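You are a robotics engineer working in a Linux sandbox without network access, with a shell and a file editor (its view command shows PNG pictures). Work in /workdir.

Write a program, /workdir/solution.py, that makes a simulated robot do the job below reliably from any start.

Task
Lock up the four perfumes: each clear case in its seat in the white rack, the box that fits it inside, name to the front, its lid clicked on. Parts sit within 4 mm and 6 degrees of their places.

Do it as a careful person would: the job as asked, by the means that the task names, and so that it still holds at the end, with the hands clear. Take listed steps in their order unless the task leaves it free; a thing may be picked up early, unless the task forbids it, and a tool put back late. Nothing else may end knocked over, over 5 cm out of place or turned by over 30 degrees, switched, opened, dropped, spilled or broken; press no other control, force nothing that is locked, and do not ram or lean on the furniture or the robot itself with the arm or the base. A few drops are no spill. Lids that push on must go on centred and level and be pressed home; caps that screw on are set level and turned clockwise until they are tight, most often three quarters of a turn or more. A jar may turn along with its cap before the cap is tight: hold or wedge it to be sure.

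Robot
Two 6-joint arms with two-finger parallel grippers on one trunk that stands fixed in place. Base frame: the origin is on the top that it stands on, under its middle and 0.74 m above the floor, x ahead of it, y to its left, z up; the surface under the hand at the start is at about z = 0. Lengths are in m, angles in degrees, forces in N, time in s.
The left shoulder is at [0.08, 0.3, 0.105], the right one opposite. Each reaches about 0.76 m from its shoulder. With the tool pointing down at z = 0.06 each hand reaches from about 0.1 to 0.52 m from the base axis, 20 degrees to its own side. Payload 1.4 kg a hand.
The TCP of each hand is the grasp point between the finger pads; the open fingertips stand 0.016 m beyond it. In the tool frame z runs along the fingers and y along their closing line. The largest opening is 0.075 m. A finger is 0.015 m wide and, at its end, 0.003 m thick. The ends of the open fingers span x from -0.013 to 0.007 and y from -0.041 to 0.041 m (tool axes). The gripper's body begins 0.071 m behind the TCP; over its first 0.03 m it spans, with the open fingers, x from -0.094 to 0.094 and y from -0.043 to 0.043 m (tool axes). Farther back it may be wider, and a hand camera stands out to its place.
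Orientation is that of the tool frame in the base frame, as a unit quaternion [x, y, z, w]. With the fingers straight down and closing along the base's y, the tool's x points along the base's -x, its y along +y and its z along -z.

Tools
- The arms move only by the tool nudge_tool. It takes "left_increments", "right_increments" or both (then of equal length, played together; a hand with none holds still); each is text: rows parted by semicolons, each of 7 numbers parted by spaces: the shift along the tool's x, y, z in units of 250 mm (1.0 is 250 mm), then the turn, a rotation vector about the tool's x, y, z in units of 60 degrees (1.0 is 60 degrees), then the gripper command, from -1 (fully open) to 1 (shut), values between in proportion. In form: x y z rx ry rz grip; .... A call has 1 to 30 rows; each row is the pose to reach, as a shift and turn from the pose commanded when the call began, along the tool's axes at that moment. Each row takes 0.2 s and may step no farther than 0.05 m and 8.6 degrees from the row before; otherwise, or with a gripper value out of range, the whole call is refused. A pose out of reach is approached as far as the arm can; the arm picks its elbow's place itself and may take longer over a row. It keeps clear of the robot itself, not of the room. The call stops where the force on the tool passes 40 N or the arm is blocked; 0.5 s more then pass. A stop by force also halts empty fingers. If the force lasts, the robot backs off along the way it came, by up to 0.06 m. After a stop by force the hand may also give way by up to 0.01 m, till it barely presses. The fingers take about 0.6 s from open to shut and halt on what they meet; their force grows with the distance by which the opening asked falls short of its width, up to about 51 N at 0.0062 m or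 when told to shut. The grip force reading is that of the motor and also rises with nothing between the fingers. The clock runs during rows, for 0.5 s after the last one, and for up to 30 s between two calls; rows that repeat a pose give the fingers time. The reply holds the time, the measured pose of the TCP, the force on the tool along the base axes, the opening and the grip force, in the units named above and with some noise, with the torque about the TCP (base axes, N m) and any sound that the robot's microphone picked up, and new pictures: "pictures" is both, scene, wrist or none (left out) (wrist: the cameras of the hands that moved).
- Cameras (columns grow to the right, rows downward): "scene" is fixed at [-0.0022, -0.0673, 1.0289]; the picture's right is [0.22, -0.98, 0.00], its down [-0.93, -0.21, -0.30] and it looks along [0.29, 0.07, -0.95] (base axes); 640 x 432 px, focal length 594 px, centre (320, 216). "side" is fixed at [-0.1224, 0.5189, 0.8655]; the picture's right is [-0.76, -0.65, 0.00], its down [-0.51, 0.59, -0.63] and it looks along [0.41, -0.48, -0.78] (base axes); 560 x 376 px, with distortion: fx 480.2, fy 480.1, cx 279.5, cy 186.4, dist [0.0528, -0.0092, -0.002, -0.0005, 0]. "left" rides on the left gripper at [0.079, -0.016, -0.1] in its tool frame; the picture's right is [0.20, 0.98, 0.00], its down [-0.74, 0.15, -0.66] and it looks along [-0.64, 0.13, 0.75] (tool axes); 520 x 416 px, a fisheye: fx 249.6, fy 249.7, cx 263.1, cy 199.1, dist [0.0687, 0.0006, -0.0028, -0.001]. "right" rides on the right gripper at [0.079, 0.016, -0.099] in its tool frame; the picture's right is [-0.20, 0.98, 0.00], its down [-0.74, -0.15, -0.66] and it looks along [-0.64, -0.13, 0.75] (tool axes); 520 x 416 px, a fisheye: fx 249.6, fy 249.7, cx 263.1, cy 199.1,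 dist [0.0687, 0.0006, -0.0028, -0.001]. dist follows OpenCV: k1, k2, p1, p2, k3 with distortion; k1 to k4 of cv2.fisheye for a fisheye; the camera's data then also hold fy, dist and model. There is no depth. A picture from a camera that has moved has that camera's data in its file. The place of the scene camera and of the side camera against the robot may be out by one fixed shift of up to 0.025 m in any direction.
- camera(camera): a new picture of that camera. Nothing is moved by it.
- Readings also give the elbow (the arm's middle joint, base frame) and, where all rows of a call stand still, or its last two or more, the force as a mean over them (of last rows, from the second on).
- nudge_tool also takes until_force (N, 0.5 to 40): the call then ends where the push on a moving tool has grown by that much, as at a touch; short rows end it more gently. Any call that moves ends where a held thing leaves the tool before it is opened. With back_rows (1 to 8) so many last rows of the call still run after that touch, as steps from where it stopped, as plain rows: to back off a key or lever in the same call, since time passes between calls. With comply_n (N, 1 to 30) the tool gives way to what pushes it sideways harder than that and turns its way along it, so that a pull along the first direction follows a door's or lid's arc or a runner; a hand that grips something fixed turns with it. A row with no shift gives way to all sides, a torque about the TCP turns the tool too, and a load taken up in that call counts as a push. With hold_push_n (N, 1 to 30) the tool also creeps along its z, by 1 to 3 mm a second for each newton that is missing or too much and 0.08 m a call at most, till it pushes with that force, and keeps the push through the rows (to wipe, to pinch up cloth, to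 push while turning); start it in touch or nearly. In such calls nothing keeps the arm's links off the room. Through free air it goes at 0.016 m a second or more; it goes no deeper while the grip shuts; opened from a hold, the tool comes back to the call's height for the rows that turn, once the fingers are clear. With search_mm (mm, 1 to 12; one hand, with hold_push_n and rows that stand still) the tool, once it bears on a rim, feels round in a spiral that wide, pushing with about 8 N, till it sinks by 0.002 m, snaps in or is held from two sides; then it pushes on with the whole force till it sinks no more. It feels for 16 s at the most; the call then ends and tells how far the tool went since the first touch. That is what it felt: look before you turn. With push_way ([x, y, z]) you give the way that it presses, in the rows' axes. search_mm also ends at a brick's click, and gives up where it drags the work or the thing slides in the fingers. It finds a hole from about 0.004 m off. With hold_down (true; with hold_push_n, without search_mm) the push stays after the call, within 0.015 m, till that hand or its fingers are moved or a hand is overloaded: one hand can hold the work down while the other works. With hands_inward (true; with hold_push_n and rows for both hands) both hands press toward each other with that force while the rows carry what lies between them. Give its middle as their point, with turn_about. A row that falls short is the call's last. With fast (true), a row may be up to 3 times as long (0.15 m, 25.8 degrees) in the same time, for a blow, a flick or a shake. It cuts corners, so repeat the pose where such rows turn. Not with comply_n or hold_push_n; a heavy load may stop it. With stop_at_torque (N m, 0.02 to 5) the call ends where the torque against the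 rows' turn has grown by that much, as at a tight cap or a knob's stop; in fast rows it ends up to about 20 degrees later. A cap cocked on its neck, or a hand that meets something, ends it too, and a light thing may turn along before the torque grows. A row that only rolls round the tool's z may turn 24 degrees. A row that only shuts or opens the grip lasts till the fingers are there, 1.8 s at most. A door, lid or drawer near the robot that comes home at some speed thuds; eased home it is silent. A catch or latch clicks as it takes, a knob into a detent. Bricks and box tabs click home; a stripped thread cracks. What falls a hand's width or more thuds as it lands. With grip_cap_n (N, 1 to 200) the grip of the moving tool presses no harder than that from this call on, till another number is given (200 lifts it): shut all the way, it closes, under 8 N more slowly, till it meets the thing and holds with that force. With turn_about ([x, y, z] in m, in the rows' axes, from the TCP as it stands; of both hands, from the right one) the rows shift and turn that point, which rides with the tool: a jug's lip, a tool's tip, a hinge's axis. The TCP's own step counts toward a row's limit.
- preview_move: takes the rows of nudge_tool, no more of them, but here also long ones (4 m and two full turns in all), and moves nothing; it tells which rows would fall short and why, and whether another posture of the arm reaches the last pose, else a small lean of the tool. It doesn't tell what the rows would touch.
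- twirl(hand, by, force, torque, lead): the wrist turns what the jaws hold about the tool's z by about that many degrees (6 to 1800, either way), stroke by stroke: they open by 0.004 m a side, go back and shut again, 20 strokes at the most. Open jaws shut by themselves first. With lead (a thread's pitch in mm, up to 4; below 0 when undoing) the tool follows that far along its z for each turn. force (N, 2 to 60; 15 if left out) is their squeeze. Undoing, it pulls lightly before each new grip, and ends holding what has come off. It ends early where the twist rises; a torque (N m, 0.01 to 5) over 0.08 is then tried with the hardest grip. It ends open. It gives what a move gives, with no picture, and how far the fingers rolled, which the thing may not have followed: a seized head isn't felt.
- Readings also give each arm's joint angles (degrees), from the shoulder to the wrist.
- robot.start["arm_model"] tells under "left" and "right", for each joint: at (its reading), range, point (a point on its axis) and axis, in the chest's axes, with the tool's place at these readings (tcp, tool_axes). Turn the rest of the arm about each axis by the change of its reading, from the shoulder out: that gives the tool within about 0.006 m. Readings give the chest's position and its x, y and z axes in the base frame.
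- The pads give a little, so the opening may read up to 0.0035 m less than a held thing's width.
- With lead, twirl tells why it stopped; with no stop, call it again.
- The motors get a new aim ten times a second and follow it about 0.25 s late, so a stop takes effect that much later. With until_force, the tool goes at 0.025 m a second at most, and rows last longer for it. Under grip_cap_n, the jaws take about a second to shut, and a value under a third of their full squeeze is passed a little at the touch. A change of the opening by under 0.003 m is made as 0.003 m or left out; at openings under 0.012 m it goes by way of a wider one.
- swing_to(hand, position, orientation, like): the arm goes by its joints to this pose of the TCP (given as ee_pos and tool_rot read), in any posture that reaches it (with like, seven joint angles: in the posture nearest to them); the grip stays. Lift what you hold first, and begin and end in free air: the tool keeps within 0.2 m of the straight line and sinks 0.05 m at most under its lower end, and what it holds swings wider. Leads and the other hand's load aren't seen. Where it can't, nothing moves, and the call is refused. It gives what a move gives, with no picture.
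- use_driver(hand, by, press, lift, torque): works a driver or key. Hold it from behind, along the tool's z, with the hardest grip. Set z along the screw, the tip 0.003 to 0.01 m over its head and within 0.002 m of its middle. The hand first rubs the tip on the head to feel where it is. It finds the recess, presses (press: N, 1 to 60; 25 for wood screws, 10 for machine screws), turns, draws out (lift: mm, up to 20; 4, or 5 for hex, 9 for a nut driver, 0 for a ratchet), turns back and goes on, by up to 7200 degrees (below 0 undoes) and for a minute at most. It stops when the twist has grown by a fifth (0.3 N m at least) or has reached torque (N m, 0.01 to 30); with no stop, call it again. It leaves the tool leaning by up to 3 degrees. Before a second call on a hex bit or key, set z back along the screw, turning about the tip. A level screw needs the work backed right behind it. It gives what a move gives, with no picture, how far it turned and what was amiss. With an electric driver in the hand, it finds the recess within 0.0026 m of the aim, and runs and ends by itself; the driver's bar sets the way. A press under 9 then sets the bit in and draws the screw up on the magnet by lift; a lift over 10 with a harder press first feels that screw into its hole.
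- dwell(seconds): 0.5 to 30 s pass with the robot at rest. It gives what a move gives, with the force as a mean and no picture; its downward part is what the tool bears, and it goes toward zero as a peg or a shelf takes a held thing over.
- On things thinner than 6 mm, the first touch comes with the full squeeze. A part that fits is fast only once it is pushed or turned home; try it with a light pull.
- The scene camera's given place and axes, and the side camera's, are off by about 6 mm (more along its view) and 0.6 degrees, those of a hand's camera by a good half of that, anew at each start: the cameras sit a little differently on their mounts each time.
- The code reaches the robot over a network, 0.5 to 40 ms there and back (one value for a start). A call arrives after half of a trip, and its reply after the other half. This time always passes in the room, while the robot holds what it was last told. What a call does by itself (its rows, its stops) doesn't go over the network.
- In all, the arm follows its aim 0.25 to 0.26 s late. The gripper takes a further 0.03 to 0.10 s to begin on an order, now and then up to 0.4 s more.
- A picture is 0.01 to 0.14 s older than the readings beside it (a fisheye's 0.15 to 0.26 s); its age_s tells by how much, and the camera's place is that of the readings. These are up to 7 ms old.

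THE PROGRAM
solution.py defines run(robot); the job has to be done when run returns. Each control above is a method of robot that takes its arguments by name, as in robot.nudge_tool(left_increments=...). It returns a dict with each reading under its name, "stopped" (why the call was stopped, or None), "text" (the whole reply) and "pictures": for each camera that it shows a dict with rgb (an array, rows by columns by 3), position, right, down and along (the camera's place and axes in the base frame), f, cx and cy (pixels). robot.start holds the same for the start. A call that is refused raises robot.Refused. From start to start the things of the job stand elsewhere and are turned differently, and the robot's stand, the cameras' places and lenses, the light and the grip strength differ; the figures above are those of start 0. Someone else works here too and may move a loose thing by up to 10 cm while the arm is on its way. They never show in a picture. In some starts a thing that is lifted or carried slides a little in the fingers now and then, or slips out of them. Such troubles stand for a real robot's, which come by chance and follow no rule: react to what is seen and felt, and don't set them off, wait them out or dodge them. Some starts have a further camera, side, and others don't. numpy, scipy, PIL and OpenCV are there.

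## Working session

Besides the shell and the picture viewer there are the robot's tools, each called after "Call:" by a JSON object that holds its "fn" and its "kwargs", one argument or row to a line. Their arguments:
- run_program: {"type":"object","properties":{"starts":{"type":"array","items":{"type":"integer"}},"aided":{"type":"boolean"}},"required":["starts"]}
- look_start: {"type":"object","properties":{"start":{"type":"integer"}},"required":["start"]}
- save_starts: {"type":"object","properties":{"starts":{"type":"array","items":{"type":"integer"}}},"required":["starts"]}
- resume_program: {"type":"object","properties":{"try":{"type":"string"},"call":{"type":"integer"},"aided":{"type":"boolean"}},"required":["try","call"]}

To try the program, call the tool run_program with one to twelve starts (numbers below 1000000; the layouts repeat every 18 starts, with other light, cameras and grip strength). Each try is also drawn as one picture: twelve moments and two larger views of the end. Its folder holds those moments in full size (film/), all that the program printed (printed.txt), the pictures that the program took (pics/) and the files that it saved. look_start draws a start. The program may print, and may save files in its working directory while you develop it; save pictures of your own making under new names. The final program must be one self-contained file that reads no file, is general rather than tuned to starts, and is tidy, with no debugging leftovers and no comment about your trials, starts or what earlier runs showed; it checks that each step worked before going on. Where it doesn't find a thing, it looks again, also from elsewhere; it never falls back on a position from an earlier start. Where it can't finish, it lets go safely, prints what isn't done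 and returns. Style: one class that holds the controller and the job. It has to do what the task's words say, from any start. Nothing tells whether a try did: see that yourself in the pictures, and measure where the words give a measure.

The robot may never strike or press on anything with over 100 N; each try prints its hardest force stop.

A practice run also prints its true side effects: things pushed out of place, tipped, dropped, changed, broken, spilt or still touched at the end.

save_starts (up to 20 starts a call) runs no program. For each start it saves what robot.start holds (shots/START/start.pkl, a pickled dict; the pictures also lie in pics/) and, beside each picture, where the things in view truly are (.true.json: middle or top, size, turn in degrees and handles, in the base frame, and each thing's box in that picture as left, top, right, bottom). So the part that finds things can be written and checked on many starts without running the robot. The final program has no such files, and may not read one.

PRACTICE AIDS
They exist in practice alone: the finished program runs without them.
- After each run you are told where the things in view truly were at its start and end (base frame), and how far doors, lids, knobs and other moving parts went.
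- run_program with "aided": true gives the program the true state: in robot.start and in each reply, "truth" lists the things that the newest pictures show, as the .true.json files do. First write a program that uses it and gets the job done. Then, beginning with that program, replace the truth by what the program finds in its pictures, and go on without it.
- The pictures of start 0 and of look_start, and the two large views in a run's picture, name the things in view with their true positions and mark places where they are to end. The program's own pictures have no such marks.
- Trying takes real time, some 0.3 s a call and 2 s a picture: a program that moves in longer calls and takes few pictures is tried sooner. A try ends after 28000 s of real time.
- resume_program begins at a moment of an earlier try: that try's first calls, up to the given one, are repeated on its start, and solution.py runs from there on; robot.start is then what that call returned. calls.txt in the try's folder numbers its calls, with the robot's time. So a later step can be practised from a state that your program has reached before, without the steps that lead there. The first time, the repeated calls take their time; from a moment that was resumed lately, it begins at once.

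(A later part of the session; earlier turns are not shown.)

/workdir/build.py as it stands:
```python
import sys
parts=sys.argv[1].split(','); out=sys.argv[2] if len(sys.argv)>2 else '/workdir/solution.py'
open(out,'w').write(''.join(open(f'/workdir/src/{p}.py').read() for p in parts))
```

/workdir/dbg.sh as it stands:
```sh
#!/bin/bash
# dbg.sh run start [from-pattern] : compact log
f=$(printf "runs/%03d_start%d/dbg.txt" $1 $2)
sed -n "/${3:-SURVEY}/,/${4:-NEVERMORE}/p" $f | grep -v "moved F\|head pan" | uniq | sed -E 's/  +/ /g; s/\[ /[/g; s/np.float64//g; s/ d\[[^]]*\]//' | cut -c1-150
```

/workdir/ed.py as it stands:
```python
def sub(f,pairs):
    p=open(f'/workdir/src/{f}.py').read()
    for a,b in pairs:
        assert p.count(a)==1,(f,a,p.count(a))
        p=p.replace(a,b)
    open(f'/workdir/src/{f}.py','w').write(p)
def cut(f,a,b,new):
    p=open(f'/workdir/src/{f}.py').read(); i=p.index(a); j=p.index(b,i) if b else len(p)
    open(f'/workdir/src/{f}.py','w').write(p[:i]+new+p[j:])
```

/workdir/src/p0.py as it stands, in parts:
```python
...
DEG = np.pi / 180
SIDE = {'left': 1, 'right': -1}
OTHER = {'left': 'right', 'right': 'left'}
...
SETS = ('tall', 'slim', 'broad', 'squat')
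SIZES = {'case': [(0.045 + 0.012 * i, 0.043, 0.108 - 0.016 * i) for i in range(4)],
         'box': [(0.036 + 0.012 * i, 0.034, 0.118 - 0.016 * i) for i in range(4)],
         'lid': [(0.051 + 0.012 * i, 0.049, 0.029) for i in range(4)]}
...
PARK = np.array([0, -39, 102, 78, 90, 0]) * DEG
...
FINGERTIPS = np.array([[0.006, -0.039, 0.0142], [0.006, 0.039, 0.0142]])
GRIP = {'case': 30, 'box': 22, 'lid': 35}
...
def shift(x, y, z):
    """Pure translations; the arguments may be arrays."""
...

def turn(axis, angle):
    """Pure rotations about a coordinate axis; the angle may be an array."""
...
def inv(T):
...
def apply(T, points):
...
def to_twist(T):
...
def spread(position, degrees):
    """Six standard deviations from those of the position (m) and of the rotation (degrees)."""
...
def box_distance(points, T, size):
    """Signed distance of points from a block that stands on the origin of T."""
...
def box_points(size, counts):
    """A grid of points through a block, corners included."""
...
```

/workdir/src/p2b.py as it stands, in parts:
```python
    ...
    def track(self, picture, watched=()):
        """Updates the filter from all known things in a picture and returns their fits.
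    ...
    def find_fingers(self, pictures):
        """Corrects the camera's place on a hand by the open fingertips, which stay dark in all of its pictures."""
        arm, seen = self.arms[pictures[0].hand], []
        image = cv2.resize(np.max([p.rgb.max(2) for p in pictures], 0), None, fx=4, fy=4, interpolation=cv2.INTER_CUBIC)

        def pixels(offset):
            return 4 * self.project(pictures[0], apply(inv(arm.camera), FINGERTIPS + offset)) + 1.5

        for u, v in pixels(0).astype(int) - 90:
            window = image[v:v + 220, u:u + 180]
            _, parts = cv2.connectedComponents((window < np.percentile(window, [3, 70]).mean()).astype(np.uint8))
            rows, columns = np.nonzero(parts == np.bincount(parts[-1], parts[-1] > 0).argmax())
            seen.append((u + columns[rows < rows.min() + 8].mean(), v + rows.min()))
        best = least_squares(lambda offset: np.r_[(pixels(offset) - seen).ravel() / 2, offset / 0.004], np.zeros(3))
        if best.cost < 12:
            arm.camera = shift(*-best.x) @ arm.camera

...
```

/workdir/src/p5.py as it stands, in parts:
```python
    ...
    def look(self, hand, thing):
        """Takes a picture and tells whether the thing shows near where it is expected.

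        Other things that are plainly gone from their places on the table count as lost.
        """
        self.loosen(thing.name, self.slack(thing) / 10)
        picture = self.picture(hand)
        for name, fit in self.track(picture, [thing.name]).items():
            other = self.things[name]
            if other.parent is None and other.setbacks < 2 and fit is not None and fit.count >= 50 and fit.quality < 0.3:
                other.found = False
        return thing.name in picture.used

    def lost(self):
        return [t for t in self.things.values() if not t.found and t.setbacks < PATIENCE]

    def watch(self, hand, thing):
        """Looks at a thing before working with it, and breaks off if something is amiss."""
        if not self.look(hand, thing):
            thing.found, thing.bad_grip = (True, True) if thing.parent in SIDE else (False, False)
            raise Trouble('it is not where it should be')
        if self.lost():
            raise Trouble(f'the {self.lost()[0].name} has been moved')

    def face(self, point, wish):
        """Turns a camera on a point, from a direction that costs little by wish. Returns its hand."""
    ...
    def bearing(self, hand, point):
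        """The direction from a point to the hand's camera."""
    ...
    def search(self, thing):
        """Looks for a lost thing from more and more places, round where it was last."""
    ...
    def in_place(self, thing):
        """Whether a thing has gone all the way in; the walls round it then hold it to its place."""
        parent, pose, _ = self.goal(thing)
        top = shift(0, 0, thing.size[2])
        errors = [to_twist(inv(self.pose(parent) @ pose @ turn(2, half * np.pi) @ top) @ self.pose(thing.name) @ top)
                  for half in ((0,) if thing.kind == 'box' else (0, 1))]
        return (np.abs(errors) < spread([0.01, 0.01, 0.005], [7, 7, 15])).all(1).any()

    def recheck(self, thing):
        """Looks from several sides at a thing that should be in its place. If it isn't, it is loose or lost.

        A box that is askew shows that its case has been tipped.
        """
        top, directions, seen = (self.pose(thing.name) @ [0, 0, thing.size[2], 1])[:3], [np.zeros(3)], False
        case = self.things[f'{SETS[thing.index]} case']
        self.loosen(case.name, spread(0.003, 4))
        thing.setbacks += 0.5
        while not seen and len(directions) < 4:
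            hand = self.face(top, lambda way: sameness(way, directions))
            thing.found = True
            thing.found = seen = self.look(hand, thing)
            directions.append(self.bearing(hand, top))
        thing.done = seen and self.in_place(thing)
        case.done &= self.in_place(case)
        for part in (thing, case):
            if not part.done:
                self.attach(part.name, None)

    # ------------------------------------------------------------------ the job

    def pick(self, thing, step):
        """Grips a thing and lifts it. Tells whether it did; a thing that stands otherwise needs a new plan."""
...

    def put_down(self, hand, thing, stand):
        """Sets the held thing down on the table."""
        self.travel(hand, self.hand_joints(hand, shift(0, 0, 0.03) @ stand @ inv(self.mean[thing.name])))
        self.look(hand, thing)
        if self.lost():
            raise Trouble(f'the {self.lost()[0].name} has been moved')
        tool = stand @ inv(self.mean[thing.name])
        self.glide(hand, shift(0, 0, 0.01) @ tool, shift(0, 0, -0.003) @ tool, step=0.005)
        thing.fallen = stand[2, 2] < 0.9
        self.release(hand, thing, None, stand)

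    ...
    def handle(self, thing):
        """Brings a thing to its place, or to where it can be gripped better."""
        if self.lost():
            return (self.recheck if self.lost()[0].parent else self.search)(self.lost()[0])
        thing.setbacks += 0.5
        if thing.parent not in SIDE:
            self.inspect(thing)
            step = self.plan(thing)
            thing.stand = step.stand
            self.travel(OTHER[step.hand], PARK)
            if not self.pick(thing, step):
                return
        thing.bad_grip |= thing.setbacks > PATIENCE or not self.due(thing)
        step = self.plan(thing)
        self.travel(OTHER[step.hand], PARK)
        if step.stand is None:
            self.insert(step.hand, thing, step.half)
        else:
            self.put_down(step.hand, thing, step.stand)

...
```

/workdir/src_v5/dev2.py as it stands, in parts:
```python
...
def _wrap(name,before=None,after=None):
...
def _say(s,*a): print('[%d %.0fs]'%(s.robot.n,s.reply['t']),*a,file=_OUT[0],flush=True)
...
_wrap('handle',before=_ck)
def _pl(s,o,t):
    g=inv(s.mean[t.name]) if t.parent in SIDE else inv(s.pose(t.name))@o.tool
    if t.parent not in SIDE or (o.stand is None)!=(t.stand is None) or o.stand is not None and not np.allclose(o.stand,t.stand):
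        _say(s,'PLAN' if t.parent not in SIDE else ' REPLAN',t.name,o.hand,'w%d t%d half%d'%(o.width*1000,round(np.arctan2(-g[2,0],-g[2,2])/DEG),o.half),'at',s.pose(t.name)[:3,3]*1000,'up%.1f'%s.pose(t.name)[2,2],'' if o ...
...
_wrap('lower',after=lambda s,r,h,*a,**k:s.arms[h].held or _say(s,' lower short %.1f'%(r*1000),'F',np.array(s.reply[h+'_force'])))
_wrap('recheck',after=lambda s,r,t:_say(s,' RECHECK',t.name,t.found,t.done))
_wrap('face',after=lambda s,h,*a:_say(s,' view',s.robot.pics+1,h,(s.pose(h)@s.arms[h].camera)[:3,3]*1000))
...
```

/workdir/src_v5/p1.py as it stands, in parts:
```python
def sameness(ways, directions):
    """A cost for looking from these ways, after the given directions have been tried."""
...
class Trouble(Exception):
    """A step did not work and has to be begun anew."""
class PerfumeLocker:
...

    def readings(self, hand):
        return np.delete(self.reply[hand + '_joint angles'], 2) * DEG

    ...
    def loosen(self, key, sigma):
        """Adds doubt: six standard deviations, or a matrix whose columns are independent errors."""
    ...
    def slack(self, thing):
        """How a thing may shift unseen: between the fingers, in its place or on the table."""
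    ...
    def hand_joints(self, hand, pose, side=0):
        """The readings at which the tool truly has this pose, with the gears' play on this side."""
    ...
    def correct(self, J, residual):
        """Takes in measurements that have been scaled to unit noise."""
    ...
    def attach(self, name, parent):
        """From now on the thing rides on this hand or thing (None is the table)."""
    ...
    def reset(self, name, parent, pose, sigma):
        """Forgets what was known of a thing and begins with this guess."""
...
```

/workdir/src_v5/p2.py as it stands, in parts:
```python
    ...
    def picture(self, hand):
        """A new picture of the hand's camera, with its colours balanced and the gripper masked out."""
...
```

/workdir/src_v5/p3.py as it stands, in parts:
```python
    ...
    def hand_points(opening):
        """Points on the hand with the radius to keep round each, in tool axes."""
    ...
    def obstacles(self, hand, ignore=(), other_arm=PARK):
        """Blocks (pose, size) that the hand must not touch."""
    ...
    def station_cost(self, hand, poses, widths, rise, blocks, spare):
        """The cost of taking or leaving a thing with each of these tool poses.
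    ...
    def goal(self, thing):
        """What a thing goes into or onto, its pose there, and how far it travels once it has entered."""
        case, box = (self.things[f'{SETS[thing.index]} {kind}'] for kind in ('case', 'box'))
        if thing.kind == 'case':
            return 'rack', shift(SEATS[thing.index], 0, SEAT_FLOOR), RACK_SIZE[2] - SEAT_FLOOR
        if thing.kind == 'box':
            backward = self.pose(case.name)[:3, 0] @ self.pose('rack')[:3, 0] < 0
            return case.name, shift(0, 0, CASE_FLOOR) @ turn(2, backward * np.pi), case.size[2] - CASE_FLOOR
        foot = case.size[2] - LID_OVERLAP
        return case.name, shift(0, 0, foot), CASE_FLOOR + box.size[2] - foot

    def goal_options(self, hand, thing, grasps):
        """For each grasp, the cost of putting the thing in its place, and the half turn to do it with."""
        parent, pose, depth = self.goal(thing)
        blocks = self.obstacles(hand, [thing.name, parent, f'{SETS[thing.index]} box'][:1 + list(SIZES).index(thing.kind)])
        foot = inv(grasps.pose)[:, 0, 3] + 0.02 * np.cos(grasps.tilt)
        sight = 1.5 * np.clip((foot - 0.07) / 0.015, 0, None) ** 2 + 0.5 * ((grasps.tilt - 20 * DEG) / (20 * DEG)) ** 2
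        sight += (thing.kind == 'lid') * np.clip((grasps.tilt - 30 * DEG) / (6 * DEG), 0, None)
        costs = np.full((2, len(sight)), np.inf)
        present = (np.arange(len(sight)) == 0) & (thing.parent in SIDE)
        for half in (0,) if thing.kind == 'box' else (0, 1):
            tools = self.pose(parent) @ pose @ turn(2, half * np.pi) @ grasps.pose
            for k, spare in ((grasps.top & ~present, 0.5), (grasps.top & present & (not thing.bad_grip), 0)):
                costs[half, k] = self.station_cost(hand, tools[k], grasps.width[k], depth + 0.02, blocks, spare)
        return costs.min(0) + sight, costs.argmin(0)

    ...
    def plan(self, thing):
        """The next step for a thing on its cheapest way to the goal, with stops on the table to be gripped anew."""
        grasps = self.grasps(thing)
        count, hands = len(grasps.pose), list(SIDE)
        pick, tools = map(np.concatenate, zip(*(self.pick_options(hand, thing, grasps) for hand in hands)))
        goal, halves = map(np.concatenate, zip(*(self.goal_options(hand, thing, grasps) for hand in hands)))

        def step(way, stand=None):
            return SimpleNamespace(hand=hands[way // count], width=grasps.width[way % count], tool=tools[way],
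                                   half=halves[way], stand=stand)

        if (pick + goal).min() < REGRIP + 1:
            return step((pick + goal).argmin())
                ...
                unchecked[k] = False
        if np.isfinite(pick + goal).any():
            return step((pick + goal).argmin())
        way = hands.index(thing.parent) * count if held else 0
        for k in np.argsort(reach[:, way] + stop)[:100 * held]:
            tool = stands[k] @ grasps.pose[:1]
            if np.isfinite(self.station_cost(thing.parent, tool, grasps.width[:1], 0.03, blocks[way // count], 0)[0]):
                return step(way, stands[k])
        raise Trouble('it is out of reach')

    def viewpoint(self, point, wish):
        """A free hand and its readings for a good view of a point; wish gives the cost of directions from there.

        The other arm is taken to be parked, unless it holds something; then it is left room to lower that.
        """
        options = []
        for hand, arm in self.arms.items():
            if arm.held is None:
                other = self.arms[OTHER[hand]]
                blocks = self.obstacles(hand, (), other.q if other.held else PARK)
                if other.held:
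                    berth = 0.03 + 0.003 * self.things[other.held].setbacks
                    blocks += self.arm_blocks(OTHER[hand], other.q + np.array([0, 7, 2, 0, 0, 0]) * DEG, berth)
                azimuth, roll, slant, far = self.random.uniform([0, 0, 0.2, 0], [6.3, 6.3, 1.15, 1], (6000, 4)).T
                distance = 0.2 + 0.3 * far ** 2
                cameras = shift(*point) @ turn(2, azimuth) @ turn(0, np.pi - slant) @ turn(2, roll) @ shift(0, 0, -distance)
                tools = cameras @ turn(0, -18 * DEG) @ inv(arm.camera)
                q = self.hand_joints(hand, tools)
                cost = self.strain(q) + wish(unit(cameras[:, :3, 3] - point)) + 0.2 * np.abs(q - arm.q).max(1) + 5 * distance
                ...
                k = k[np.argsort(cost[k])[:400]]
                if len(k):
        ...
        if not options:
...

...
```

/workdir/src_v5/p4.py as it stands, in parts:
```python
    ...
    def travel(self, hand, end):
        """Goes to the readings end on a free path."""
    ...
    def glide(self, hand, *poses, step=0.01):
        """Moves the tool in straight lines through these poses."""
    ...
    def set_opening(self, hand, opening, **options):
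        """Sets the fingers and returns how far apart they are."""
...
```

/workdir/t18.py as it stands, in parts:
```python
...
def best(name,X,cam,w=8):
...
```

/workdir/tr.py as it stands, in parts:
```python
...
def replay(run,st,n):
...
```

```bash
cd /workdir; export OMP_NUM_THREADS=1 OPENBLAS_NUM_THREADS=1; python3 - <<'E'
from ed import *
sub('p2b',[("        if best.cost < 12:\n","        if np.abs(best.fun).max() < 5:\n")])
sub('p1',[("    def readings(self, hand):",'''    def mates(self, thing):
        """The case and the box of a thing's set."""
        return [self.things[f'{SETS[thing.index]} {kind}'] for kind in ('case', 'box')]

    def readings(self, hand):''')])
sub('p3',[("        case, box = (self.things[f'{SETS[thing.index]} {kind}'] for kind in ('case', 'box'))\n","        case, box = self.mates(thing)\n"),
("    def goal_options(self, hand, thing, grasps):",'''    def halves(self, thing):
        """The half turns that a thing may have at its goal. A box faces the front, also where it rides in its case."""
        _, box = self.mates(thing)
        if box.parent == thing.name:
            return [int(self.mean[box.name][0, 0] < 0)]
        return [0] if thing is box else [0, 1]

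    def goal_options(self, hand, thing, grasps):'''),
("[thing.name, parent, f'{SETS[thing.index]} box'][:1 + list(SIZES).index(thing.kind)])","[thing.name, parent][:1 + (thing.kind != 'case')])"),
("        for half in (0,) if thing.kind == 'box' else (0, 1):\n            tools","        for half in self.halves(thing):\n            tools"),
('''        """The next step for a thing on its cheapest way to the goal, with stops on the table to be gripped anew."""''',
'''        """The next step for a thing on its cheapest way to the goal, with stops on the table to be gripped anew.

        There is none for a thing that is too hemmed in to be gripped.
        """'''),
("        raise Trouble('it is out of reach')","        if held or np.isinf(goal).all():\n            raise Trouble('there is no way to its place')\n        return None"),
("    def viewpoint(self, point, wish):",'''    def plan_drag(self, thing):
        """A hand, the pose that sets its shut fingertips on top of a thing, and a shift toward more room."""
        middle = self.pose(thing.name) @ shift(0, 0, thing.size[2] / 2)
        top = middle[:3, 3] + [0, 0, (thing.size / 2 / (np.abs(middle[2, :3]) + 1e-6)).min()]
        ways = apply(turn(2, np.arange(36) * 10 * DEG), np.array([[0.05, 0, 0]]))
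        points = apply(self.pose(thing.name), box_points(thing.size, (4, 4, 4))) + np.linspace(0.25, 1, 4)[:, None, None, None] * ways
        room = np.min([box_distance(points, T, size).min(-1) for T, size in self.obstacles('left', [thing.name])[1:]], 0)
        worth = room.mean(0) - 0.2 * np.linalg.norm((top + ways[:, 0])[:, :2] - [0.25, 0], axis=1)
        way = shift(*ways[(worth + self.random.normal(0, 0.001 * thing.setbacks, len(ways))).argmax(), 0])
        yaw, tilt = self.random.uniform([0, -20], [360, 45], (400, 2)).T * DEG
        tools = shift(*top) @ turn(2, yaw) @ turn(1, np.pi - tilt) @ shift(0, 0, -FINGERTIPS[0, 2])
        costs = np.array([sum(self.station_cost(hand, poses, 0 * tilt, 0.03, self.obstacles(hand, [thing.name]), 0)
                              for poses in (tools, way @ tools)) + (tilt / 0.5) ** 2 for hand in SIDE])
        if np.isinf(costs).all():
            raise Trouble('it is out of reach')
        hand, k = np.unravel_index(costs.argmin(), costs.shape)
        return list(SIDE)[hand], tools[k], way

    def viewpoint(self, point, wish):''')])
sub('p5',[('''                other.found = False
        return thing.name in picture.used
''','''                other.found = False
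            elif other.kind == 'case' and other.done:
                self.confine(other)
        return thing.name in picture.used

    def confine(self, case):
        """Draws what is believed of a seated case back into the room that its seat leaves it."""
        pose, room = self.mean[case.name], spread([0.001, 0.001, 0.0005], [0.4, 0.4, 1.5])
        error = to_twist(inv(self.goal(case)[1] @ turn(2, np.pi * (pose[0, 0] < 0))) @ pose) / room
        J = np.eye(len(self.cov))[self.slot[case.name]] / room[:, None]
        beyond = np.abs(error) > 1
        self.correct(3 * J[beyond], 3 * (0.7 * np.sign(error) - error)[beyond])
'''),
("                  for half in ((0,) if thing.kind == 'box' else (0, 1))]","                  for half in self.halves(thing)]"),
("    def put_down(self, hand, thing, stand):",'''    def drag(self, thing):
        """Draws a thing to where there is more room, with the shut fingertips pressed lightly on its top."""
        hand, tool, way = self.plan_drag(thing)
        above, pressed = shift(0, 0, 0.03) @ tool, shift(0, 0, -0.008) @ tool
        self.travel(OTHER[hand], PARK)
        self.set_opening(hand, 0, grip_cap_n=GRIP['box'])
        self.travel(hand, self.hand_joints(hand, above))
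        self.watch(hand, thing)
        thing.found = False
        self.glide(hand, pressed, way @ pressed, way @ above, step=0.004)
        self.reset(thing.name, None, way @ self.pose(thing.name), self.slack(thing))
        self.search(thing)

    def put_down(self, hand, thing, stand):'''),
('''        tool = stand @ inv(self.mean[thing.name])
        self.glide(hand, shift(0, 0, 0.01) @ tool, shift(0, 0, -0.003) @ tool, step=0.005)
''','''        tool, points = stand @ inv(self.mean[thing.name]), self.hand_points(self.arms[hand].opening)
        body = points[points[:, 2] < -0.03]
        height = max(-0.003, (0.005 + body[:, 3] - apply(tool, body[:, :3])[:, 2]).max())
        if height > 0.008:
            raise Trouble('it has turned in the fingers')
        self.glide(hand, shift(0, 0, height + 0.013) @ tool, shift(0, 0, height) @ tool, step=0.005)
'''),
('''            step = self.plan(thing)
            thing.stand = step.stand
''','''            step = self.plan(thing)
            if step is None:
                return self.drag(thing)
            thing.stand = step.stand
''')])
cut('p5',"    def recheck(self, thing):","    # ------------------------------------------------------------------ the job",'''    def recheck(self, thing):
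        """Looks from several sides at a thing that should be in its place. If it isn't, it is loose or lost.

        A filled case is judged by its box, which shows better and is askew if the case has been tipped.
        """
        (case, box), directions, score = self.mates(thing), [np.zeros(3)], 0
        witness = box if box.parent == case.name else case
        top = (self.pose(witness.name) @ [0, 0, witness.size[2], 1])[:3]
        self.loosen(case.name, spread(0.003, 4))
        thing.setbacks += 0.5
        while abs(score) < 15 and len(directions) < 5:
            hand = self.face(top, lambda way: sameness(way, directions))
            thing.found = True
            fit = self.track(self.picture(hand), [witness.name])[witness.name]
            score += 0 if fit is None else (fit.quality - 0.55) * fit.count
            directions.append(self.bearing(hand, top))
        witness.found = score > 0
        for part in (witness, case):
            part.done = part.found and self.in_place(part)
            if not part.done:
                self.attach(part.name, None)

''')
E
grep -n "ignore" src/p3.py; grep -h -B5 RECHECK runs/0{16,17,18,19,20,21,23}_*/dbg.txt | grep "pic\|RECH" | cut -c1-170 | tail -60
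```

```text
32:    def obstacles(self, hand, ignore=(), other_arm=PARK):
40:        ignore = {*ignore, self.arms[hand].held} - {None}
42:            if t.found and not ignore & {t.name, t.parent}:
[256 585s]  pic 68 r rack:77/53 sqc:68/47! *sqb:21/55! d[ 0.5 -0.6  0.6 -0.1  0.  -0.1] EST[ 0.  0. -0.] TRUE[2. 1. 0.] y1 t11/11
[258 587s]  pic 69 r rack:92/68 sqc:58/53! *sqb:32/59! d[-0.   1.   0.3  0.2 -0.   0.2] EST[-0.  0. -0.] TRUE[2. 1. 0.] y1 t11/11
[261 597s]  pic 70 l rack:88/77 sqc:30/43! *sqb:55/43 d[ 3.5  0.8  0.4  0.1 -0.4  0.6] EST[-1.2 -0.3 -0. ] TRUE[2. 1. 0.] y1 t11/11
[261 597s]  RECHECK squat box True True
[258 587s]  pic 69 r rack:86/66 sqc:67/40! *sqb:97/45 d[-3.6  2.7  7.9  0.9  8.8 -0.5] EST[ 0.4 -0.2 -0. ] TRUE[2. 1. 0.] y1 t11/11
[258 587s]  RECHECK squat box True True
[281 631s]  pic 74 r rack:84/84 *sqc:54/57! d[-1.5  1.9  0.2  0.1 -0.1  0.1] EST[ 1.5 -1.2 -0. ] TRUE[ 0.5 -1.2  0. ] y-1 t0/0
[283 633s]  pic 75 r rack:66/45! *sqc:42/54! d[-1.3  1.5  0.5  0.4  0.2 -0. ] EST[ 2.4 -2.2  0.4] TRUE[ 0.5 -1.2  0. ] y-1 t0/0
[286 644s]  pic 76 l rack:65/29! *sqc:80/42 d[ 1.2 -4.3 -0.5 -1.1  0.1  0.4] EST[ 1.   0.6 -0.5] TRUE[ 0.5 -1.2  0. ] y-1 t0/0
[286 644s]  RECHECK squat case True True
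[242 595s]  pic 64 l rack:76/218 slc:18/74! *slb:36/73! d[ 0.1 -0.1  0.8  0.1 -0.1 -0. ] EST[ 0.  0. -0.] TRUE[ 5.9  1.3 -3. ] y0 t37/37
[244 598s]  pic 65 l rack:75/210 slc:28/83! *slb:30/73! d[ 0.7  1.   0.7  0.2 -0.1  0. ] EST[ 0. -0. -0.] TRUE[ 5.9  1.3 -3. ] y0 t37/37
[247 606s]  pic 66 r rack:59/49! slc:46/64! *slb:64/53 d[-1.3 -0.1  2.7  0.7 -3.6 -0.6] EST[ 0.1  0.  -0. ] TRUE[ 5.9  1.3 -3. ] y0 t37/37
[247 606s]  RECHECK slim box True True
[494 1138s]  pic 140 r rack:88/196 *slc:18/66! d[ 0.3 -1.1 -0.1 -0.1 -0.1  0.2] EST[-4.7  0.6  2. ] TRUE[-3.7  0.2  6. ] y1 t44/0
[496 1145s]  pic 141 r rack:65/52! *slc:54/62 d[ 1.1 -3.1  3.6 -1.5 -1.7 -0. ] EST[-4.4  0.7  5.4] TRUE[-3.7  0.2  6. ] y1 t44/0
[496 1145s]  RECHECK slim case True False
[736 1864s]  pic 214 l rack:88/215 slb:32/89! *brc:72/51 d[ 4.5  6.5 -1.4  1.5 -1.9 -1. ] EST[ 3.7  2.8 -2. ] TRUE[ 0.6 -0.3  0. ] y0 t0/0
[736 1864s]  RECHECK broad case True True
[869 2135s]  pic 254 l rack:86/165 slb:36/92! *brc:76/72 d[-0.1  0.7 -0.3 -0.9  1.2  2.6] EST[ 2.6  1.1 -1.4] TRUE[ 0.6 -0.3  0. ] y0 t0/0
[869 2135s]  RECHECK broad case True True
[1025 2450s]  pic 301 l rack:87/221 slb:23/89! *brc:69/43 d[ 4.1  6.4 -0.6 -0.5 -0.2 -1.6] EST[ 5.2  5.4 -0.9] TRUE[ 0.6 -0.3  0. ] y0 t0/0
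[1025 2450s]  RECHECK broad case True True
[1132 2637s]  pic 341 l rack:88/137 slb:29/64! *brc:46/60! d[-1.8  1.2  0.7  0.4  0.3  0.1] EST[ 3.2  4.8 -1.5] TRUE[0.5 0.7 0. ] y0 t0/0
[1135 2645s]  pic 342 l slb:18/55! rack:71/38 *brc:43/37! d[-0.8 -2.7  1.8 -0.5  1.1  0. ] EST[1.5 2.7 0.1] TRUE[0.5 0.7 0. ] y0 t0/0
[1137 2650s]  pic 343 l slb:31/91! rack:77/97 *brc:58/65! d[-1.3  2.9  1.1  0.6 -0.2  0.3] EST[1.3 2.6 0.3] TRUE[0.5 0.7 0. ] y0 t0/0
[1137 2650s]  RECHECK broad case False False
[1308 3066s]  pic 399 l rack:87/216 *brc:73/71 d[ 2.2  4.4  1.   1.3  0.1 -1.8] EST[ 2.1  1.5 -0.7] TRUE[0.5 0.7 0. ] y0 t0/0
[1308 3066s]  RECHECK broad case True True
[1411 3254s]  pic 434 l rack:83/242 slb:25/81! brc:52/59! *brl:81/64 d[-0.5  0.3 -0.2  0.1  0.2  0. ] EST[ 4.1 -0.8  7.5] TRUE[4.  0.3 7. ] y1 t1/0
[1415 3266s]  pic 435 l rack:84/173 slb:23/101! *brc:50/61 d[ 0.5  1.   0.4 -0.1 -0.5 -0.8] EST[ 2.5  0.5 -0.5] TRUE[0.5 0.7 0. ] y1 t0/0
[1415 3266s]  RECHECK broad case True True
[1527 3472s]  pic 473 l rack:85/175 slb:36/92! *brc:61/49! d[ 2.3  1.  -1.2  0.1  0.2 -0.7] EST[ 2.5  1.  -1.2] TRUE[0.5 0.7 0. ] y0 t0/0
[1529 3477s]  pic 474 l rack:51/62! slb:35/45! *brc:50/55 d[-0.4 -1.7  1.2 -0.3  0.1  0.4] EST[ 2.  -0.8 -0.1] TRUE[0.5 0.7 0. ] y0 t0/0
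[1529 3477s]  RECHECK broad case True True
[620 1372s]  pic 178 r rack:91/206 *sqc:66/57! d[ 2.4 -3.9  0.  -5.2  1.2 -0.3] EST[-5.5  2.5 -0. ] TRUE[0.6 0.9 0. ] y0 t0/0
[622 1376s]  pic 179 r rack:78/70 *sqc:68/73 d[-0.9  0.8  1.   1.1 -0.4 -2.5] EST[-5.2  2.   0.1] TRUE[0.6 0.9 0. ] y0 t0/0
[622 1376s]  RECHECK squat case True True
[827 1775s]  pic 248 r rack:73/49 *sqc:66/36 d[-3.8  3.6  0.5  2.   1.   0.5] EST[-4.9  0.4 -0.3] TRUE[0.6 0.9 0. ] y1 t0/0
[827 1775s]  RECHECK squat case True True
```

```bash
cd /workdir; export OMP_NUM_THREADS=1 OPENBLAS_NUM_THREADS=1; python3 - <<'E'
from ed import *
sub('p5',[('''        self.reset(thing.name, None, way @ self.pose(thing.name), self.slack(thing))
        self.search(thing)
''','')])
sub('dev2',[("def _pl(s,o,t):\n","def _pl(s,o,t):\n    if o is None: return _say(s,'NO PLAN',t.name)\n"),
("_wrap('recheck'","_wrap('plan_drag',after=lambda s,r,t:_say(s,'DRAG',t.name,r[0],r[1][:3,3]*1000,'z',r[1][:3,2],'way',r[2][:3,3]*1000))\n_wrap('find_fingers',before=lambda s,p:setattr(s,'_cam',s.arms[p[0].hand].camera),after=lambda s,r,p:_say(s,'FINGERS',(s._cam-s.arms[p[0].hand].camera)[:3,3]*1000))\n_wrap('recheck'")])
E
python3 build.py rec,p0,p1,p2,p2b,p3,p4,p5,dev,dev2,dev3
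grep -n "out of reach" runs/023_start1006/dbg.txt runs/023_start1001/dbg.txt | awk -F: '!s[$1]++' ; grep -B12 -m1 "it is out of reach" runs/023_start1006/dbg.txt | cut -c1-170;  grep -B8 -m1 "it is out of reach" runs/023_start1001/dbg.txt | cut -c1-170; ls runs/023_start1006/ck_5* runs/023_start1001/ck_2*
```

```text
runs/023_start1006/dbg.txt:296:[545 1306s] TROUBLE squat lid Trouble('it is out of reach')
runs/023_start1001/dbg.txt:116:[254 614s] TROUBLE broad box Trouble('it is out of reach')
[528 1269s]  grip 48.7 f30.1 centre -3.6
[530 1271s]  pic 140 r rack:91/86 *sql:100/62 d[ 0.8 -0.  -0.   0.1  0.2 -0.4]
[531 1274s] DROP squat lid foot [ 306.9 -104.7  117.5] u0.55
[534 1279s] TROUBLE squat lid Trouble('it slipped out of the fingers (on purpose)')
[534 1279s] SEARCH squat lid [ 306.9 -104.7  117.5]
[538 1286s]  view 141 right [ 224.5 -198.1  265.6]
[541 1296s]  view 142 left [253.5 110.5 219.7]
[544 1306s]  view 143 right [  20.  -126.1  195.6]
[545 1306s]  pic 143 r *sql:91/106 d[-1.7  0.3 -0.5 -2.   1.3 -0.1]
[545 1306s]  pic 143 l *sql:78/106 d[ 5.2 -1.3 -1.6 -0.8  0.3  2.1]
[545 1306s]  pic 143 r sqc:67/40! *sql:88/80 d[-2.4 -0.3  2.   0.4 -0.6 -0.1]
[545 1306s]  FOUND squat lid [ 340.6 -115.2   16.2] up-1.0 done False TRUE [0.34, -0.121, 0.015] 180
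[545 1306s] TROUBLE squat lid Trouble('it is out of reach')
[244 585s] SEARCH broad box [ 325.3 -182.2   99. ]
[247 591s]  view 62 right [ 188.4 -140.4  250.1]
[250 601s]  view 63 left [375.2  23.  225.4]
[253 614s]  view 64 right [ 266.9 -322.2  251.7]
[254 614s]  pic 64 r *brb:98/104 d[ 2.1 -0.8  1.4  0.  -1.1 -0.1]
[254 614s]  pic 64 l *brb:95/82 d[ 0.1  0.3 -0.9 -0.1  0.4  0.2]
[254 614s]  pic 64 r *brb:90/110 d[ 0.6 -0.6  0.   0.1 -0.5  0.1]
[254 614s]  FOUND broad box [ 253.5 -213.2   16. ] up-0.0 done False TRUE [0.252, -0.211, 0.017] 90
[254 614s] TROUBLE broad box Trouble('it is out of reach')
runs/023_start1001/ck_211.pkl
runs/023_start1001/ck_232.pkl
runs/023_start1001/ck_244.pkl
runs/023_start1001/ck_254.pkl
runs/023_start1001/ck_267.pkl
runs/023_start1001/ck_285.pkl
runs/023_start1001/ck_297.pkl
runs/023_start1006/ck_522.pkl
runs/023_start1006/ck_534.pkl
runs/023_start1006/ck_545.pkl
runs/023_start1006/ck_559.pkl
runs/023_start1006/ck_572.pkl
```

```bash
cd /workdir; export OMP_NUM_THREADS=1 OPENBLAS_NUM_THREADS=1; cat > t56.py <<'E'
from tr import *
for run,st,n,name in [(23,1006,545,'squat lid'),(23,1001,254,'broad box')]:
    P=replay(run,st,n); t=P.things[name]; t0=time.time(); print(P.plan(t),time.time()-t0); t0=time.time()
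    h,tool,way=P.plan_drag(t); print(h,tool[:3,3]*1000,tool[:3,2],way[:3,3]*1000,time.time()-t0)
    print({k:(P.pose(k)[:3,3]*1000).round() for k,o in P.things.items() if np.linalg.norm(P.pose(k)[:2,3]-P.pose(name)[:2,3])<.16})
E
python3 t56.py; echo /workdir/runs/023_start1006/ck_545.pkl > resume.txt
```

```text
None 0.537268877029419
right [ 340.  -114.1   44.9] [ 0.  -0.1 -1. ] [-17.1  47.    0. ] 0.47780394554138184
{'rack': array([413., -85.,   0.]), 'slim case': array([411., -20.,   8.]), 'broad case': array([ 413., -109.,    8.]), 'squat case': array([ 414., -210.,    8.]), 'slim box': array([409., -21.,  12.]), 'broad box': array([ 412., -110.,   12.]), 'squat box': array([ 412., -211.,   12.]), 'slim lid': array([ 261., -114.,   29.]), 'broad lid': array([ 412., -109.,   77.]), 'squat lid': array([ 341., -115.,   31.])}
None 0.5582454204559326
right [ 253.6 -213.1   47.2] [-0. -0. -1.] [ 25.  -43.3   0. ] 0.3271980285644531
{'squat case': array([ 373., -118.,    8.]), 'broad box': array([ 289., -188.,   16.]), 'broad lid': array([ 217., -150.,    0.])}
```

Call:
{"fn": "resume_program", "kwargs": {
  "try": "023_start1006",
  "call": 545,
  "aided": true
}}

```text
start 1006: the program ran to its end; ended at 1638 s after 129 calls; force stops 0; side effects: none; picture: runs/024_start1006/film.png
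truly, at the start (base frame, m): perfume rack middle [0.411, -0.091, 0.011], turned -90.0 degrees; tall security case middle [0.344, 0.251, 0.054], turned -115.0 degrees; perfume box middle [0.475, -0.335, 0.059], turned 83.0 degrees; slim security case middle [0.449, 0.15, 0.046], turned -110.0 degrees; perfume box middle [0.209, -0.421, 0.051], turned -114.0 degrees; broad security case middle [0.418, 0.262, 0.038], turned -94.0 degrees; perfume box middle [0.334, -0.329, 0.043], turned -67.0 degrees; squat security case middle [0.352, 0.149, 0.03], turned -92.0 degrees; perfume box middle [0.554, -0.357, 0.035], turned -114.0 degrees; tall case lid middle [0.256, -0.145, 0.015], turned -148.0 degrees; slim case lid middle [0.295, -0.038, 0.015], turned -90.0 degrees; broad case lid middle [0.264, -0.286, 0.015], turned -92.0 degrees; squat case lid middle [0.185, -0.042, 0.015], turned -78.0 degrees; buff tester bottle middle [0.43, 0.39, 0.037], turned -99.0 degrees; bottle pump middle [0.33, 0.403, 0.052], turned -90.0 degrees; pump holder middle [0.33, 0.435, 0.028], turned -90.0 degrees
truly, at the end (base frame, m): perfume rack middle [0.411, -0.091, 0.011], turned -90.0 degrees; tall security case middle [0.411, 0.051, 0.062], turned -91.0 degrees; perfume box middle [0.409, 0.052, 0.071], turned -91.0 degrees; slim security case middle [0.411, -0.025, 0.054], turned -90.0 degrees; perfume box middle [0.41, -0.026, 0.063], turned -90.0 degrees; broad security case middle [0.411, -0.115, 0.046], turned 89.0 degrees; perfume box middle [0.411, -0.117, 0.055], turned -91.0 degrees; squat security case middle [0.411, -0.217, 0.038], turned -90.0 degrees; perfume box middle [0.409, -0.218, 0.047], turned -90.0 degrees; tall case lid middle [0.411, 0.051, 0.124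], turned -92.0 degrees; slim case lid middle [0.411, -0.025, 0.108], turned 91.0 degrees; broad case lid middle [0.411, -0.115, 0.092], turned -91.0 degrees; squat case lid middle [0.411, -0.217, 0.076], turned -90.0 degrees; bottle pump middle [0.33, 0.467, 0.052], turned -90.0 degrees; pump holder middle [0.33, 0.435, 0.028], turned -90.0 degrees; buff tester bottle middle [0.43, 0.39, 0.037], turned -99.0 degrees
calls 674 pics 173 sim 1638 real 290 cpu 36
```

```bash
cd /workdir; ./dbg.sh 24 1006 "NO PLAN" | grep -v "settle\|view" | head -50; echo /workdir/runs/023_start1001/ck_254.pkl > resume.txt
```

```text
[599 1452s] NO PLAN squat lid
[599 1452s] DRAG squat lid right [341.7 -115.3 43.4] z [-0. 0. -1.] way [-49.2 8.7 0. ]
[600 1457s] grip 0.0 f36.7 centre -3.6
[602 1462s] pic 156 r rack:76/21! sqc:71/14! *sql:81/83
[604 1470s] SEARCH squat lid [342. -116.2 29.2]
[616 1499s] pic 159 r sqc:59/37! *sql:98/88
[616 1499s] pic 159 l *sql:100/106
[616 1499s] pic 159 r *sql:100/97
[616 1499s] FOUND squat lid [306.4 -105. 13.6] up-1.0 done False TRUE [0.34, -0.121, 0.015] 180
[616 1499s] PLAN squat lid right w49 t-140 half0 at [306.8 -105. 28.1] up-1.0 stand [195.8 -183.3] up0
[619 1510s] pic 160 r rack:83/73 sqc:50/22! *sql:98/106
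[621 1514s] grip 48.7 f32.2 centre -3.6
[623 1516s] pic 161 r rack:89/106 *sql:100/42
[626 1529s] pic 162 r rack:98/128 *sql:100/43
[629 1535s] PLAN squat lid right w29 t-90 half0 at [195.8 -183.3 43.5] up0.0 stand [294.2 -303.9] up0
[632 1544s] pic 163 r rack:80/65 *sql:82/92
[634 1548s] grip 27.7 f33.9 centre -3.5
[636 1550s] pic 164 r rack:85/41 *sql:84/63
[638 1553s] pic 165 r rack:92/152 sqc:57/19! *sql:90/66
[641 1559s] PLAN squat lid right w49 t35 half0 at [294.2 -303.9 43.5] up0.0 
[644 1567s] pic 166 r rack:59/47! sqc:89/49 *sql:91/118
[646 1572s] grip 48.7 f30.6 centre -4.1
[648 1574s] pic 167 r rack:64/62! sqc:75/66 *sql:75/56
[652 1586s] pic 168 r rack:65/29! sqc:76/43 *sql:68/57 EST[-2.1 0. 40.4] TRUE[-2. 0. 40.] y1 t6/0
[653 1586s] pic 169 l rack:83/202 sqc:84/46 *sql:100/75 EST[-2.4 -0. 39.7] TRUE[-2. 0. 40.] y1 t6/0
[657 1594s] pic 170 r rack:66/39! sqc:88/54 *sql:70/57 EST[0.3 0.5 31.5] TRUE[0. 0. 30.] y1 t4/0
[658 1594s] pic 171 l rack:81/202 sqc:78/46 *sql:92/75 EST[-1.4 0.3 30.7] TRUE[0. 0. 30.] y1 t4/0
[661 1600s] pic 172 r rack:71/39 sqc:75/54 *sql:66/60 EST[0.6 1.1 29.4] TRUE[2. 1. 30.] y1 t4/0
[662 1600s] pic 173 l rack:81/201 sqc:84/46 *sql:90/70 EST[0.5 1.2 29.5] TRUE[2. 1. 30.] y1 t4/0
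[670 1628s] NOTE ['heard: snap']
[671 1629s] push [0 0 -8] rel [0.8 -0.8 -0.1 0.5 0.7 -0.7] clicked True
```

Call:
{"fn": "resume_program", "kwargs": {
  "try": "023_start1001",
  "call": 254,
  "aided": true
}}

```text
start 1001: the program ran to its end; ended at 1181 s after 242 calls; force stops 0; side effects: none; picture: runs/025_start1001/film.png
truly, at the start (base frame, m): perfume rack middle [0.372, 0.007, 0.011], turned -90.0 degrees; tall security case middle [0.293, 0.35, 0.054], turned -72.0 degrees; perfume box middle [0.421, -0.219, 0.059], turned -14.0 degrees; slim security case middle [0.442, 0.242, 0.046], turned -76.0 degrees; perfume box middle [0.34, -0.373, 0.051], turned -56.0 degrees; broad security case middle [0.473, 0.345, 0.038], turned -148.0 degrees; perfume box middle [0.319, -0.227, 0.043], turned -82.0 degrees; squat security case middle [0.344, 0.253, 0.03], turned -94.0 degrees; perfume box middle [0.473, -0.379, 0.035], turned -91.0 degrees; tall case lid middle [0.222, -0.039, 0.015], turned -102.0 degrees; slim case lid middle [0.266, 0.064, 0.015], turned -114.0 degrees; broad case lid middle [0.216, -0.147, 0.015], turned -71.0 degrees; squat case lid middle [0.255, 0.173, 0.015], turned 107.0 degrees; buff tester bottle middle [0.43, 0.49, 0.037], turned -99.0 degrees; bottle pump middle [0.33, 0.503, 0.052], turned -90.0 degrees; swab pot middle [0.495, 0.53, 0.039], turned 90.0 degrees
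truly, at the end (base frame, m): perfume rack middle [0.372, 0.007, 0.011], turned -90.0 degrees; tall security case middle [0.372, 0.15, 0.062], turned -91.0 degrees; perfume box middle [0.371, 0.151, 0.071], turned -91.0 degrees; slim security case middle [0.372, 0.073, 0.054], turned -91.0 degrees; perfume box middle [0.371, 0.074, 0.063], turned -90.0 degrees; broad security case middle [0.372, -0.017, 0.046], turned 90.0 degrees; perfume box middle [0.371, -0.017, 0.055], turned -90.0 degrees; squat security case middle [0.371, -0.119, 0.038], turned -90.0 degrees; perfume box middle [0.369, -0.12, 0.047], turned -90.0 degrees; tall case lid middle [0.372, 0.15, 0.124], turned -91.0 degrees; slim case lid middle [0.372, 0.073, 0.108], turned -90.0 degrees; broad case lid middle [0.372, -0.017, 0.092], turned -89.0 degrees; squat case lid middle [0.371, -0.119, 0.076], turned 91.0 degrees; bottle pump middle [0.33, 0.503, 0.052], turned -90.0 degrees; bottle pump middle [0.33, 0.567, 0.052], turned -90.0 degrees; pump holder middle [0.33, 0.535, 0.028], turned -90.0 degrees
T 440 broad lid it is not where it should be
calls 496 pics 120 sim 1182 real 547 cpu 32
```

```bash
cd /workdir; ./dbg.sh 25 1001 "NO PLAN" "PLAN squat box" | grep -v "settle\|view" | head -14; grep -B6 -A12 TROUBLE runs/025_start1001/dbg.txt | cut -c1-160; cat t44.py | head -30
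```

```text
[371 881s] NO PLAN broad box
[371 881s] DRAG broad box right [253.2 -213.9 47.9] z [0. 0. -1.] way [17.1 -47. 0. ]
[372 886s] grip 0.0 f41.4 centre 1.8
[374 892s] pic 91 r rack:88/197 brc:66/30! *brb:88/94
[376 900s] SEARCH broad box [288.6 -189. 16.7]
[386 921s] pic 94 r brc:42/47! *brb:94/118
[386 921s] pic 94 l *brb:100/103
[386 921s] pic 94 l *brb:95/118
[386 921s] FOUND broad box [259.5 -234.2 16.1] up0.0 done False TRUE [0.257, -0.231, 0.017] 90
[386 921s] PLAN broad box right w60 t-80 half0 at [293.4 -207.7 16. ] up0.0 stand [243.7 135.9] up0
[391 937s] pic 95 r rack:76/51 *brb:100/118
[393 942s] grip 59.7 f21.1 centre 1.8
[395 944s] pic 96 r rack:78/66 *brb:95/64
[395 944s] REPLAN broad box right w60 t-81 half0 at [290.7 -207.9 46.4] up0.0 stand [463. -311.5] up0
[430 1021s]  settle [-0.  -0.4] -> [-0.  -0.4  0.5  0.   1.1] n 0 h 6.7
[431 1024s]  moved F [-0.3 -0.3  0.7] rel [-0.8 -1.7 65.3 -0.2 -0.5  1.3]
[433 1030s]  moved F [ 2.6  2.5 -1. ] rel [ 1.  -0.9  5.4 -0.7 -0.6  0.2]
[436 1034s]  pic 107 r brc:70/62 rack:41/17! *brb:76/59 d[ 0.6  0.3 -0.1  0.   0.2  0.1] EST[ 0.5 -0.1 -0. ] TRUE[0. 0. 0.] y0 t0/0
[436 1034s] PLAN broad lid left w49 t20 half1 at [ 216.8 -150.5    0. ] up1.0 
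[440 1046s]  pic 108 l rack:82/92 brc:83/18 *brl:2/112! d[ 0.7 -0.6 -0.5 -0.2 -0.   0. ]
[440 1046s] TROUBLE broad lid Trouble('it is not where it should be')
[440 1046s] SEARCH broad lid [ 216.8 -150.5    0. ]
[444 1058s]  view 109 right [  75.4 -216.3  249.9]
[447 1066s]  view 110 left [218.2  99.4 234.3]
[449 1073s]  view 111 left [275.6 -98.9 272.1]
[450 1073s]  pic 111 r *brl:79/103 d[ 1.4  1.3 -0.3 -0.  -0.  -2.6]
[450 1073s]  pic 111 l brc:46/56! *brl:82/112 d[-0.9  2.1  0.9  0.1  0.1  0.5]
[450 1073s]  pic 111 l *brl:84/78 d[ 0.1 -0.5  0.2  0.  -0.   0.4]
[450 1073s]  FOUND broad lid [ 140.2 -191.6   14.5] up1.0 done False TRUE [0.139, -0.187, 0.015] 0
[450 1073s] PLAN broad lid left w49 t45 half0 at [ 140.2 -191.6    0. ] up1.0 stand [210. -40.] up1
[454 1087s]  pic 112 l rack:92/28 *brl:100/103 d[-0.3 -0.3  0.5  0.3  0.2  0.1]
[455 1089s]  NOTE ["left hand out of reach, approached as far as the arm can: row 6 (row 6: the arm would meet the robot's body; short by 0.006 m and 0.0 degree
[456 1090s]  grip 48.3 f30.8 centre 3.7
# box releases: opening reached, box/case truth after opening and after drawing back
from ts import *
import glob,re
for d in sorted(glob.glob(sys.argv[1])):
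    run,st=int(d[5:8]),int(d.split('start')[1]); L=plog(run,st); TR={}; hist=[]
    for i,(nm,kw,r) in enumerate(L):
        TR.update(tmap(r.get('truth',[]))); hist.append(dict(TR))
    g={h:-1 for h in SIDE}
    for i,(nm,kw,r) in enumerate(L):
        if nm!='nudge_tool': continue
        h='left' if 'left_increments' in kw else 'right'; grip=float(kw[h+'_increments'].split()[-1])
        if g[h]==1 and grip<1:
            A,B,C=hist[i-1],hist[i],hist[i+1]; tcp=np.array(r[h+'_ee_pos'])
            for s in SETS:
                b,c=s+' box',s+' case'
                if b in A and c in A and np.linalg.norm(np.subtract(A[b]['centre'],A[c]['centre'])[:2])<.01 and np.linalg.norm(tcp[:2]-A[b]['centre'][:2])<.035 and A[b]['centre'][2]-A[c]['centre'][2]>.011:
                    z=lambda X:(X[b]['centre'][2]-A[c]['centre'][2])*1000-9
                    flag=z(B)>1.5 or C[c]['tilt']>0 or abs((1-grip)*37.5-r[h+'_grip_width']*1000)>1.5
                    if flag or len(sys.argv)>2: print(run,st,i,s,'ask %.1f got %.1f f%.1f'%((1-grip)*37.5,r[h+'_grip_width']*1000,r[h+'_finger_force']),'z %.0f %.0f %.0f'%(z(A),z(B),z(C)),'tilt',B[c]['tilt'],C[c]['tilt'],'!'*flag)
        g[h]=grip
```

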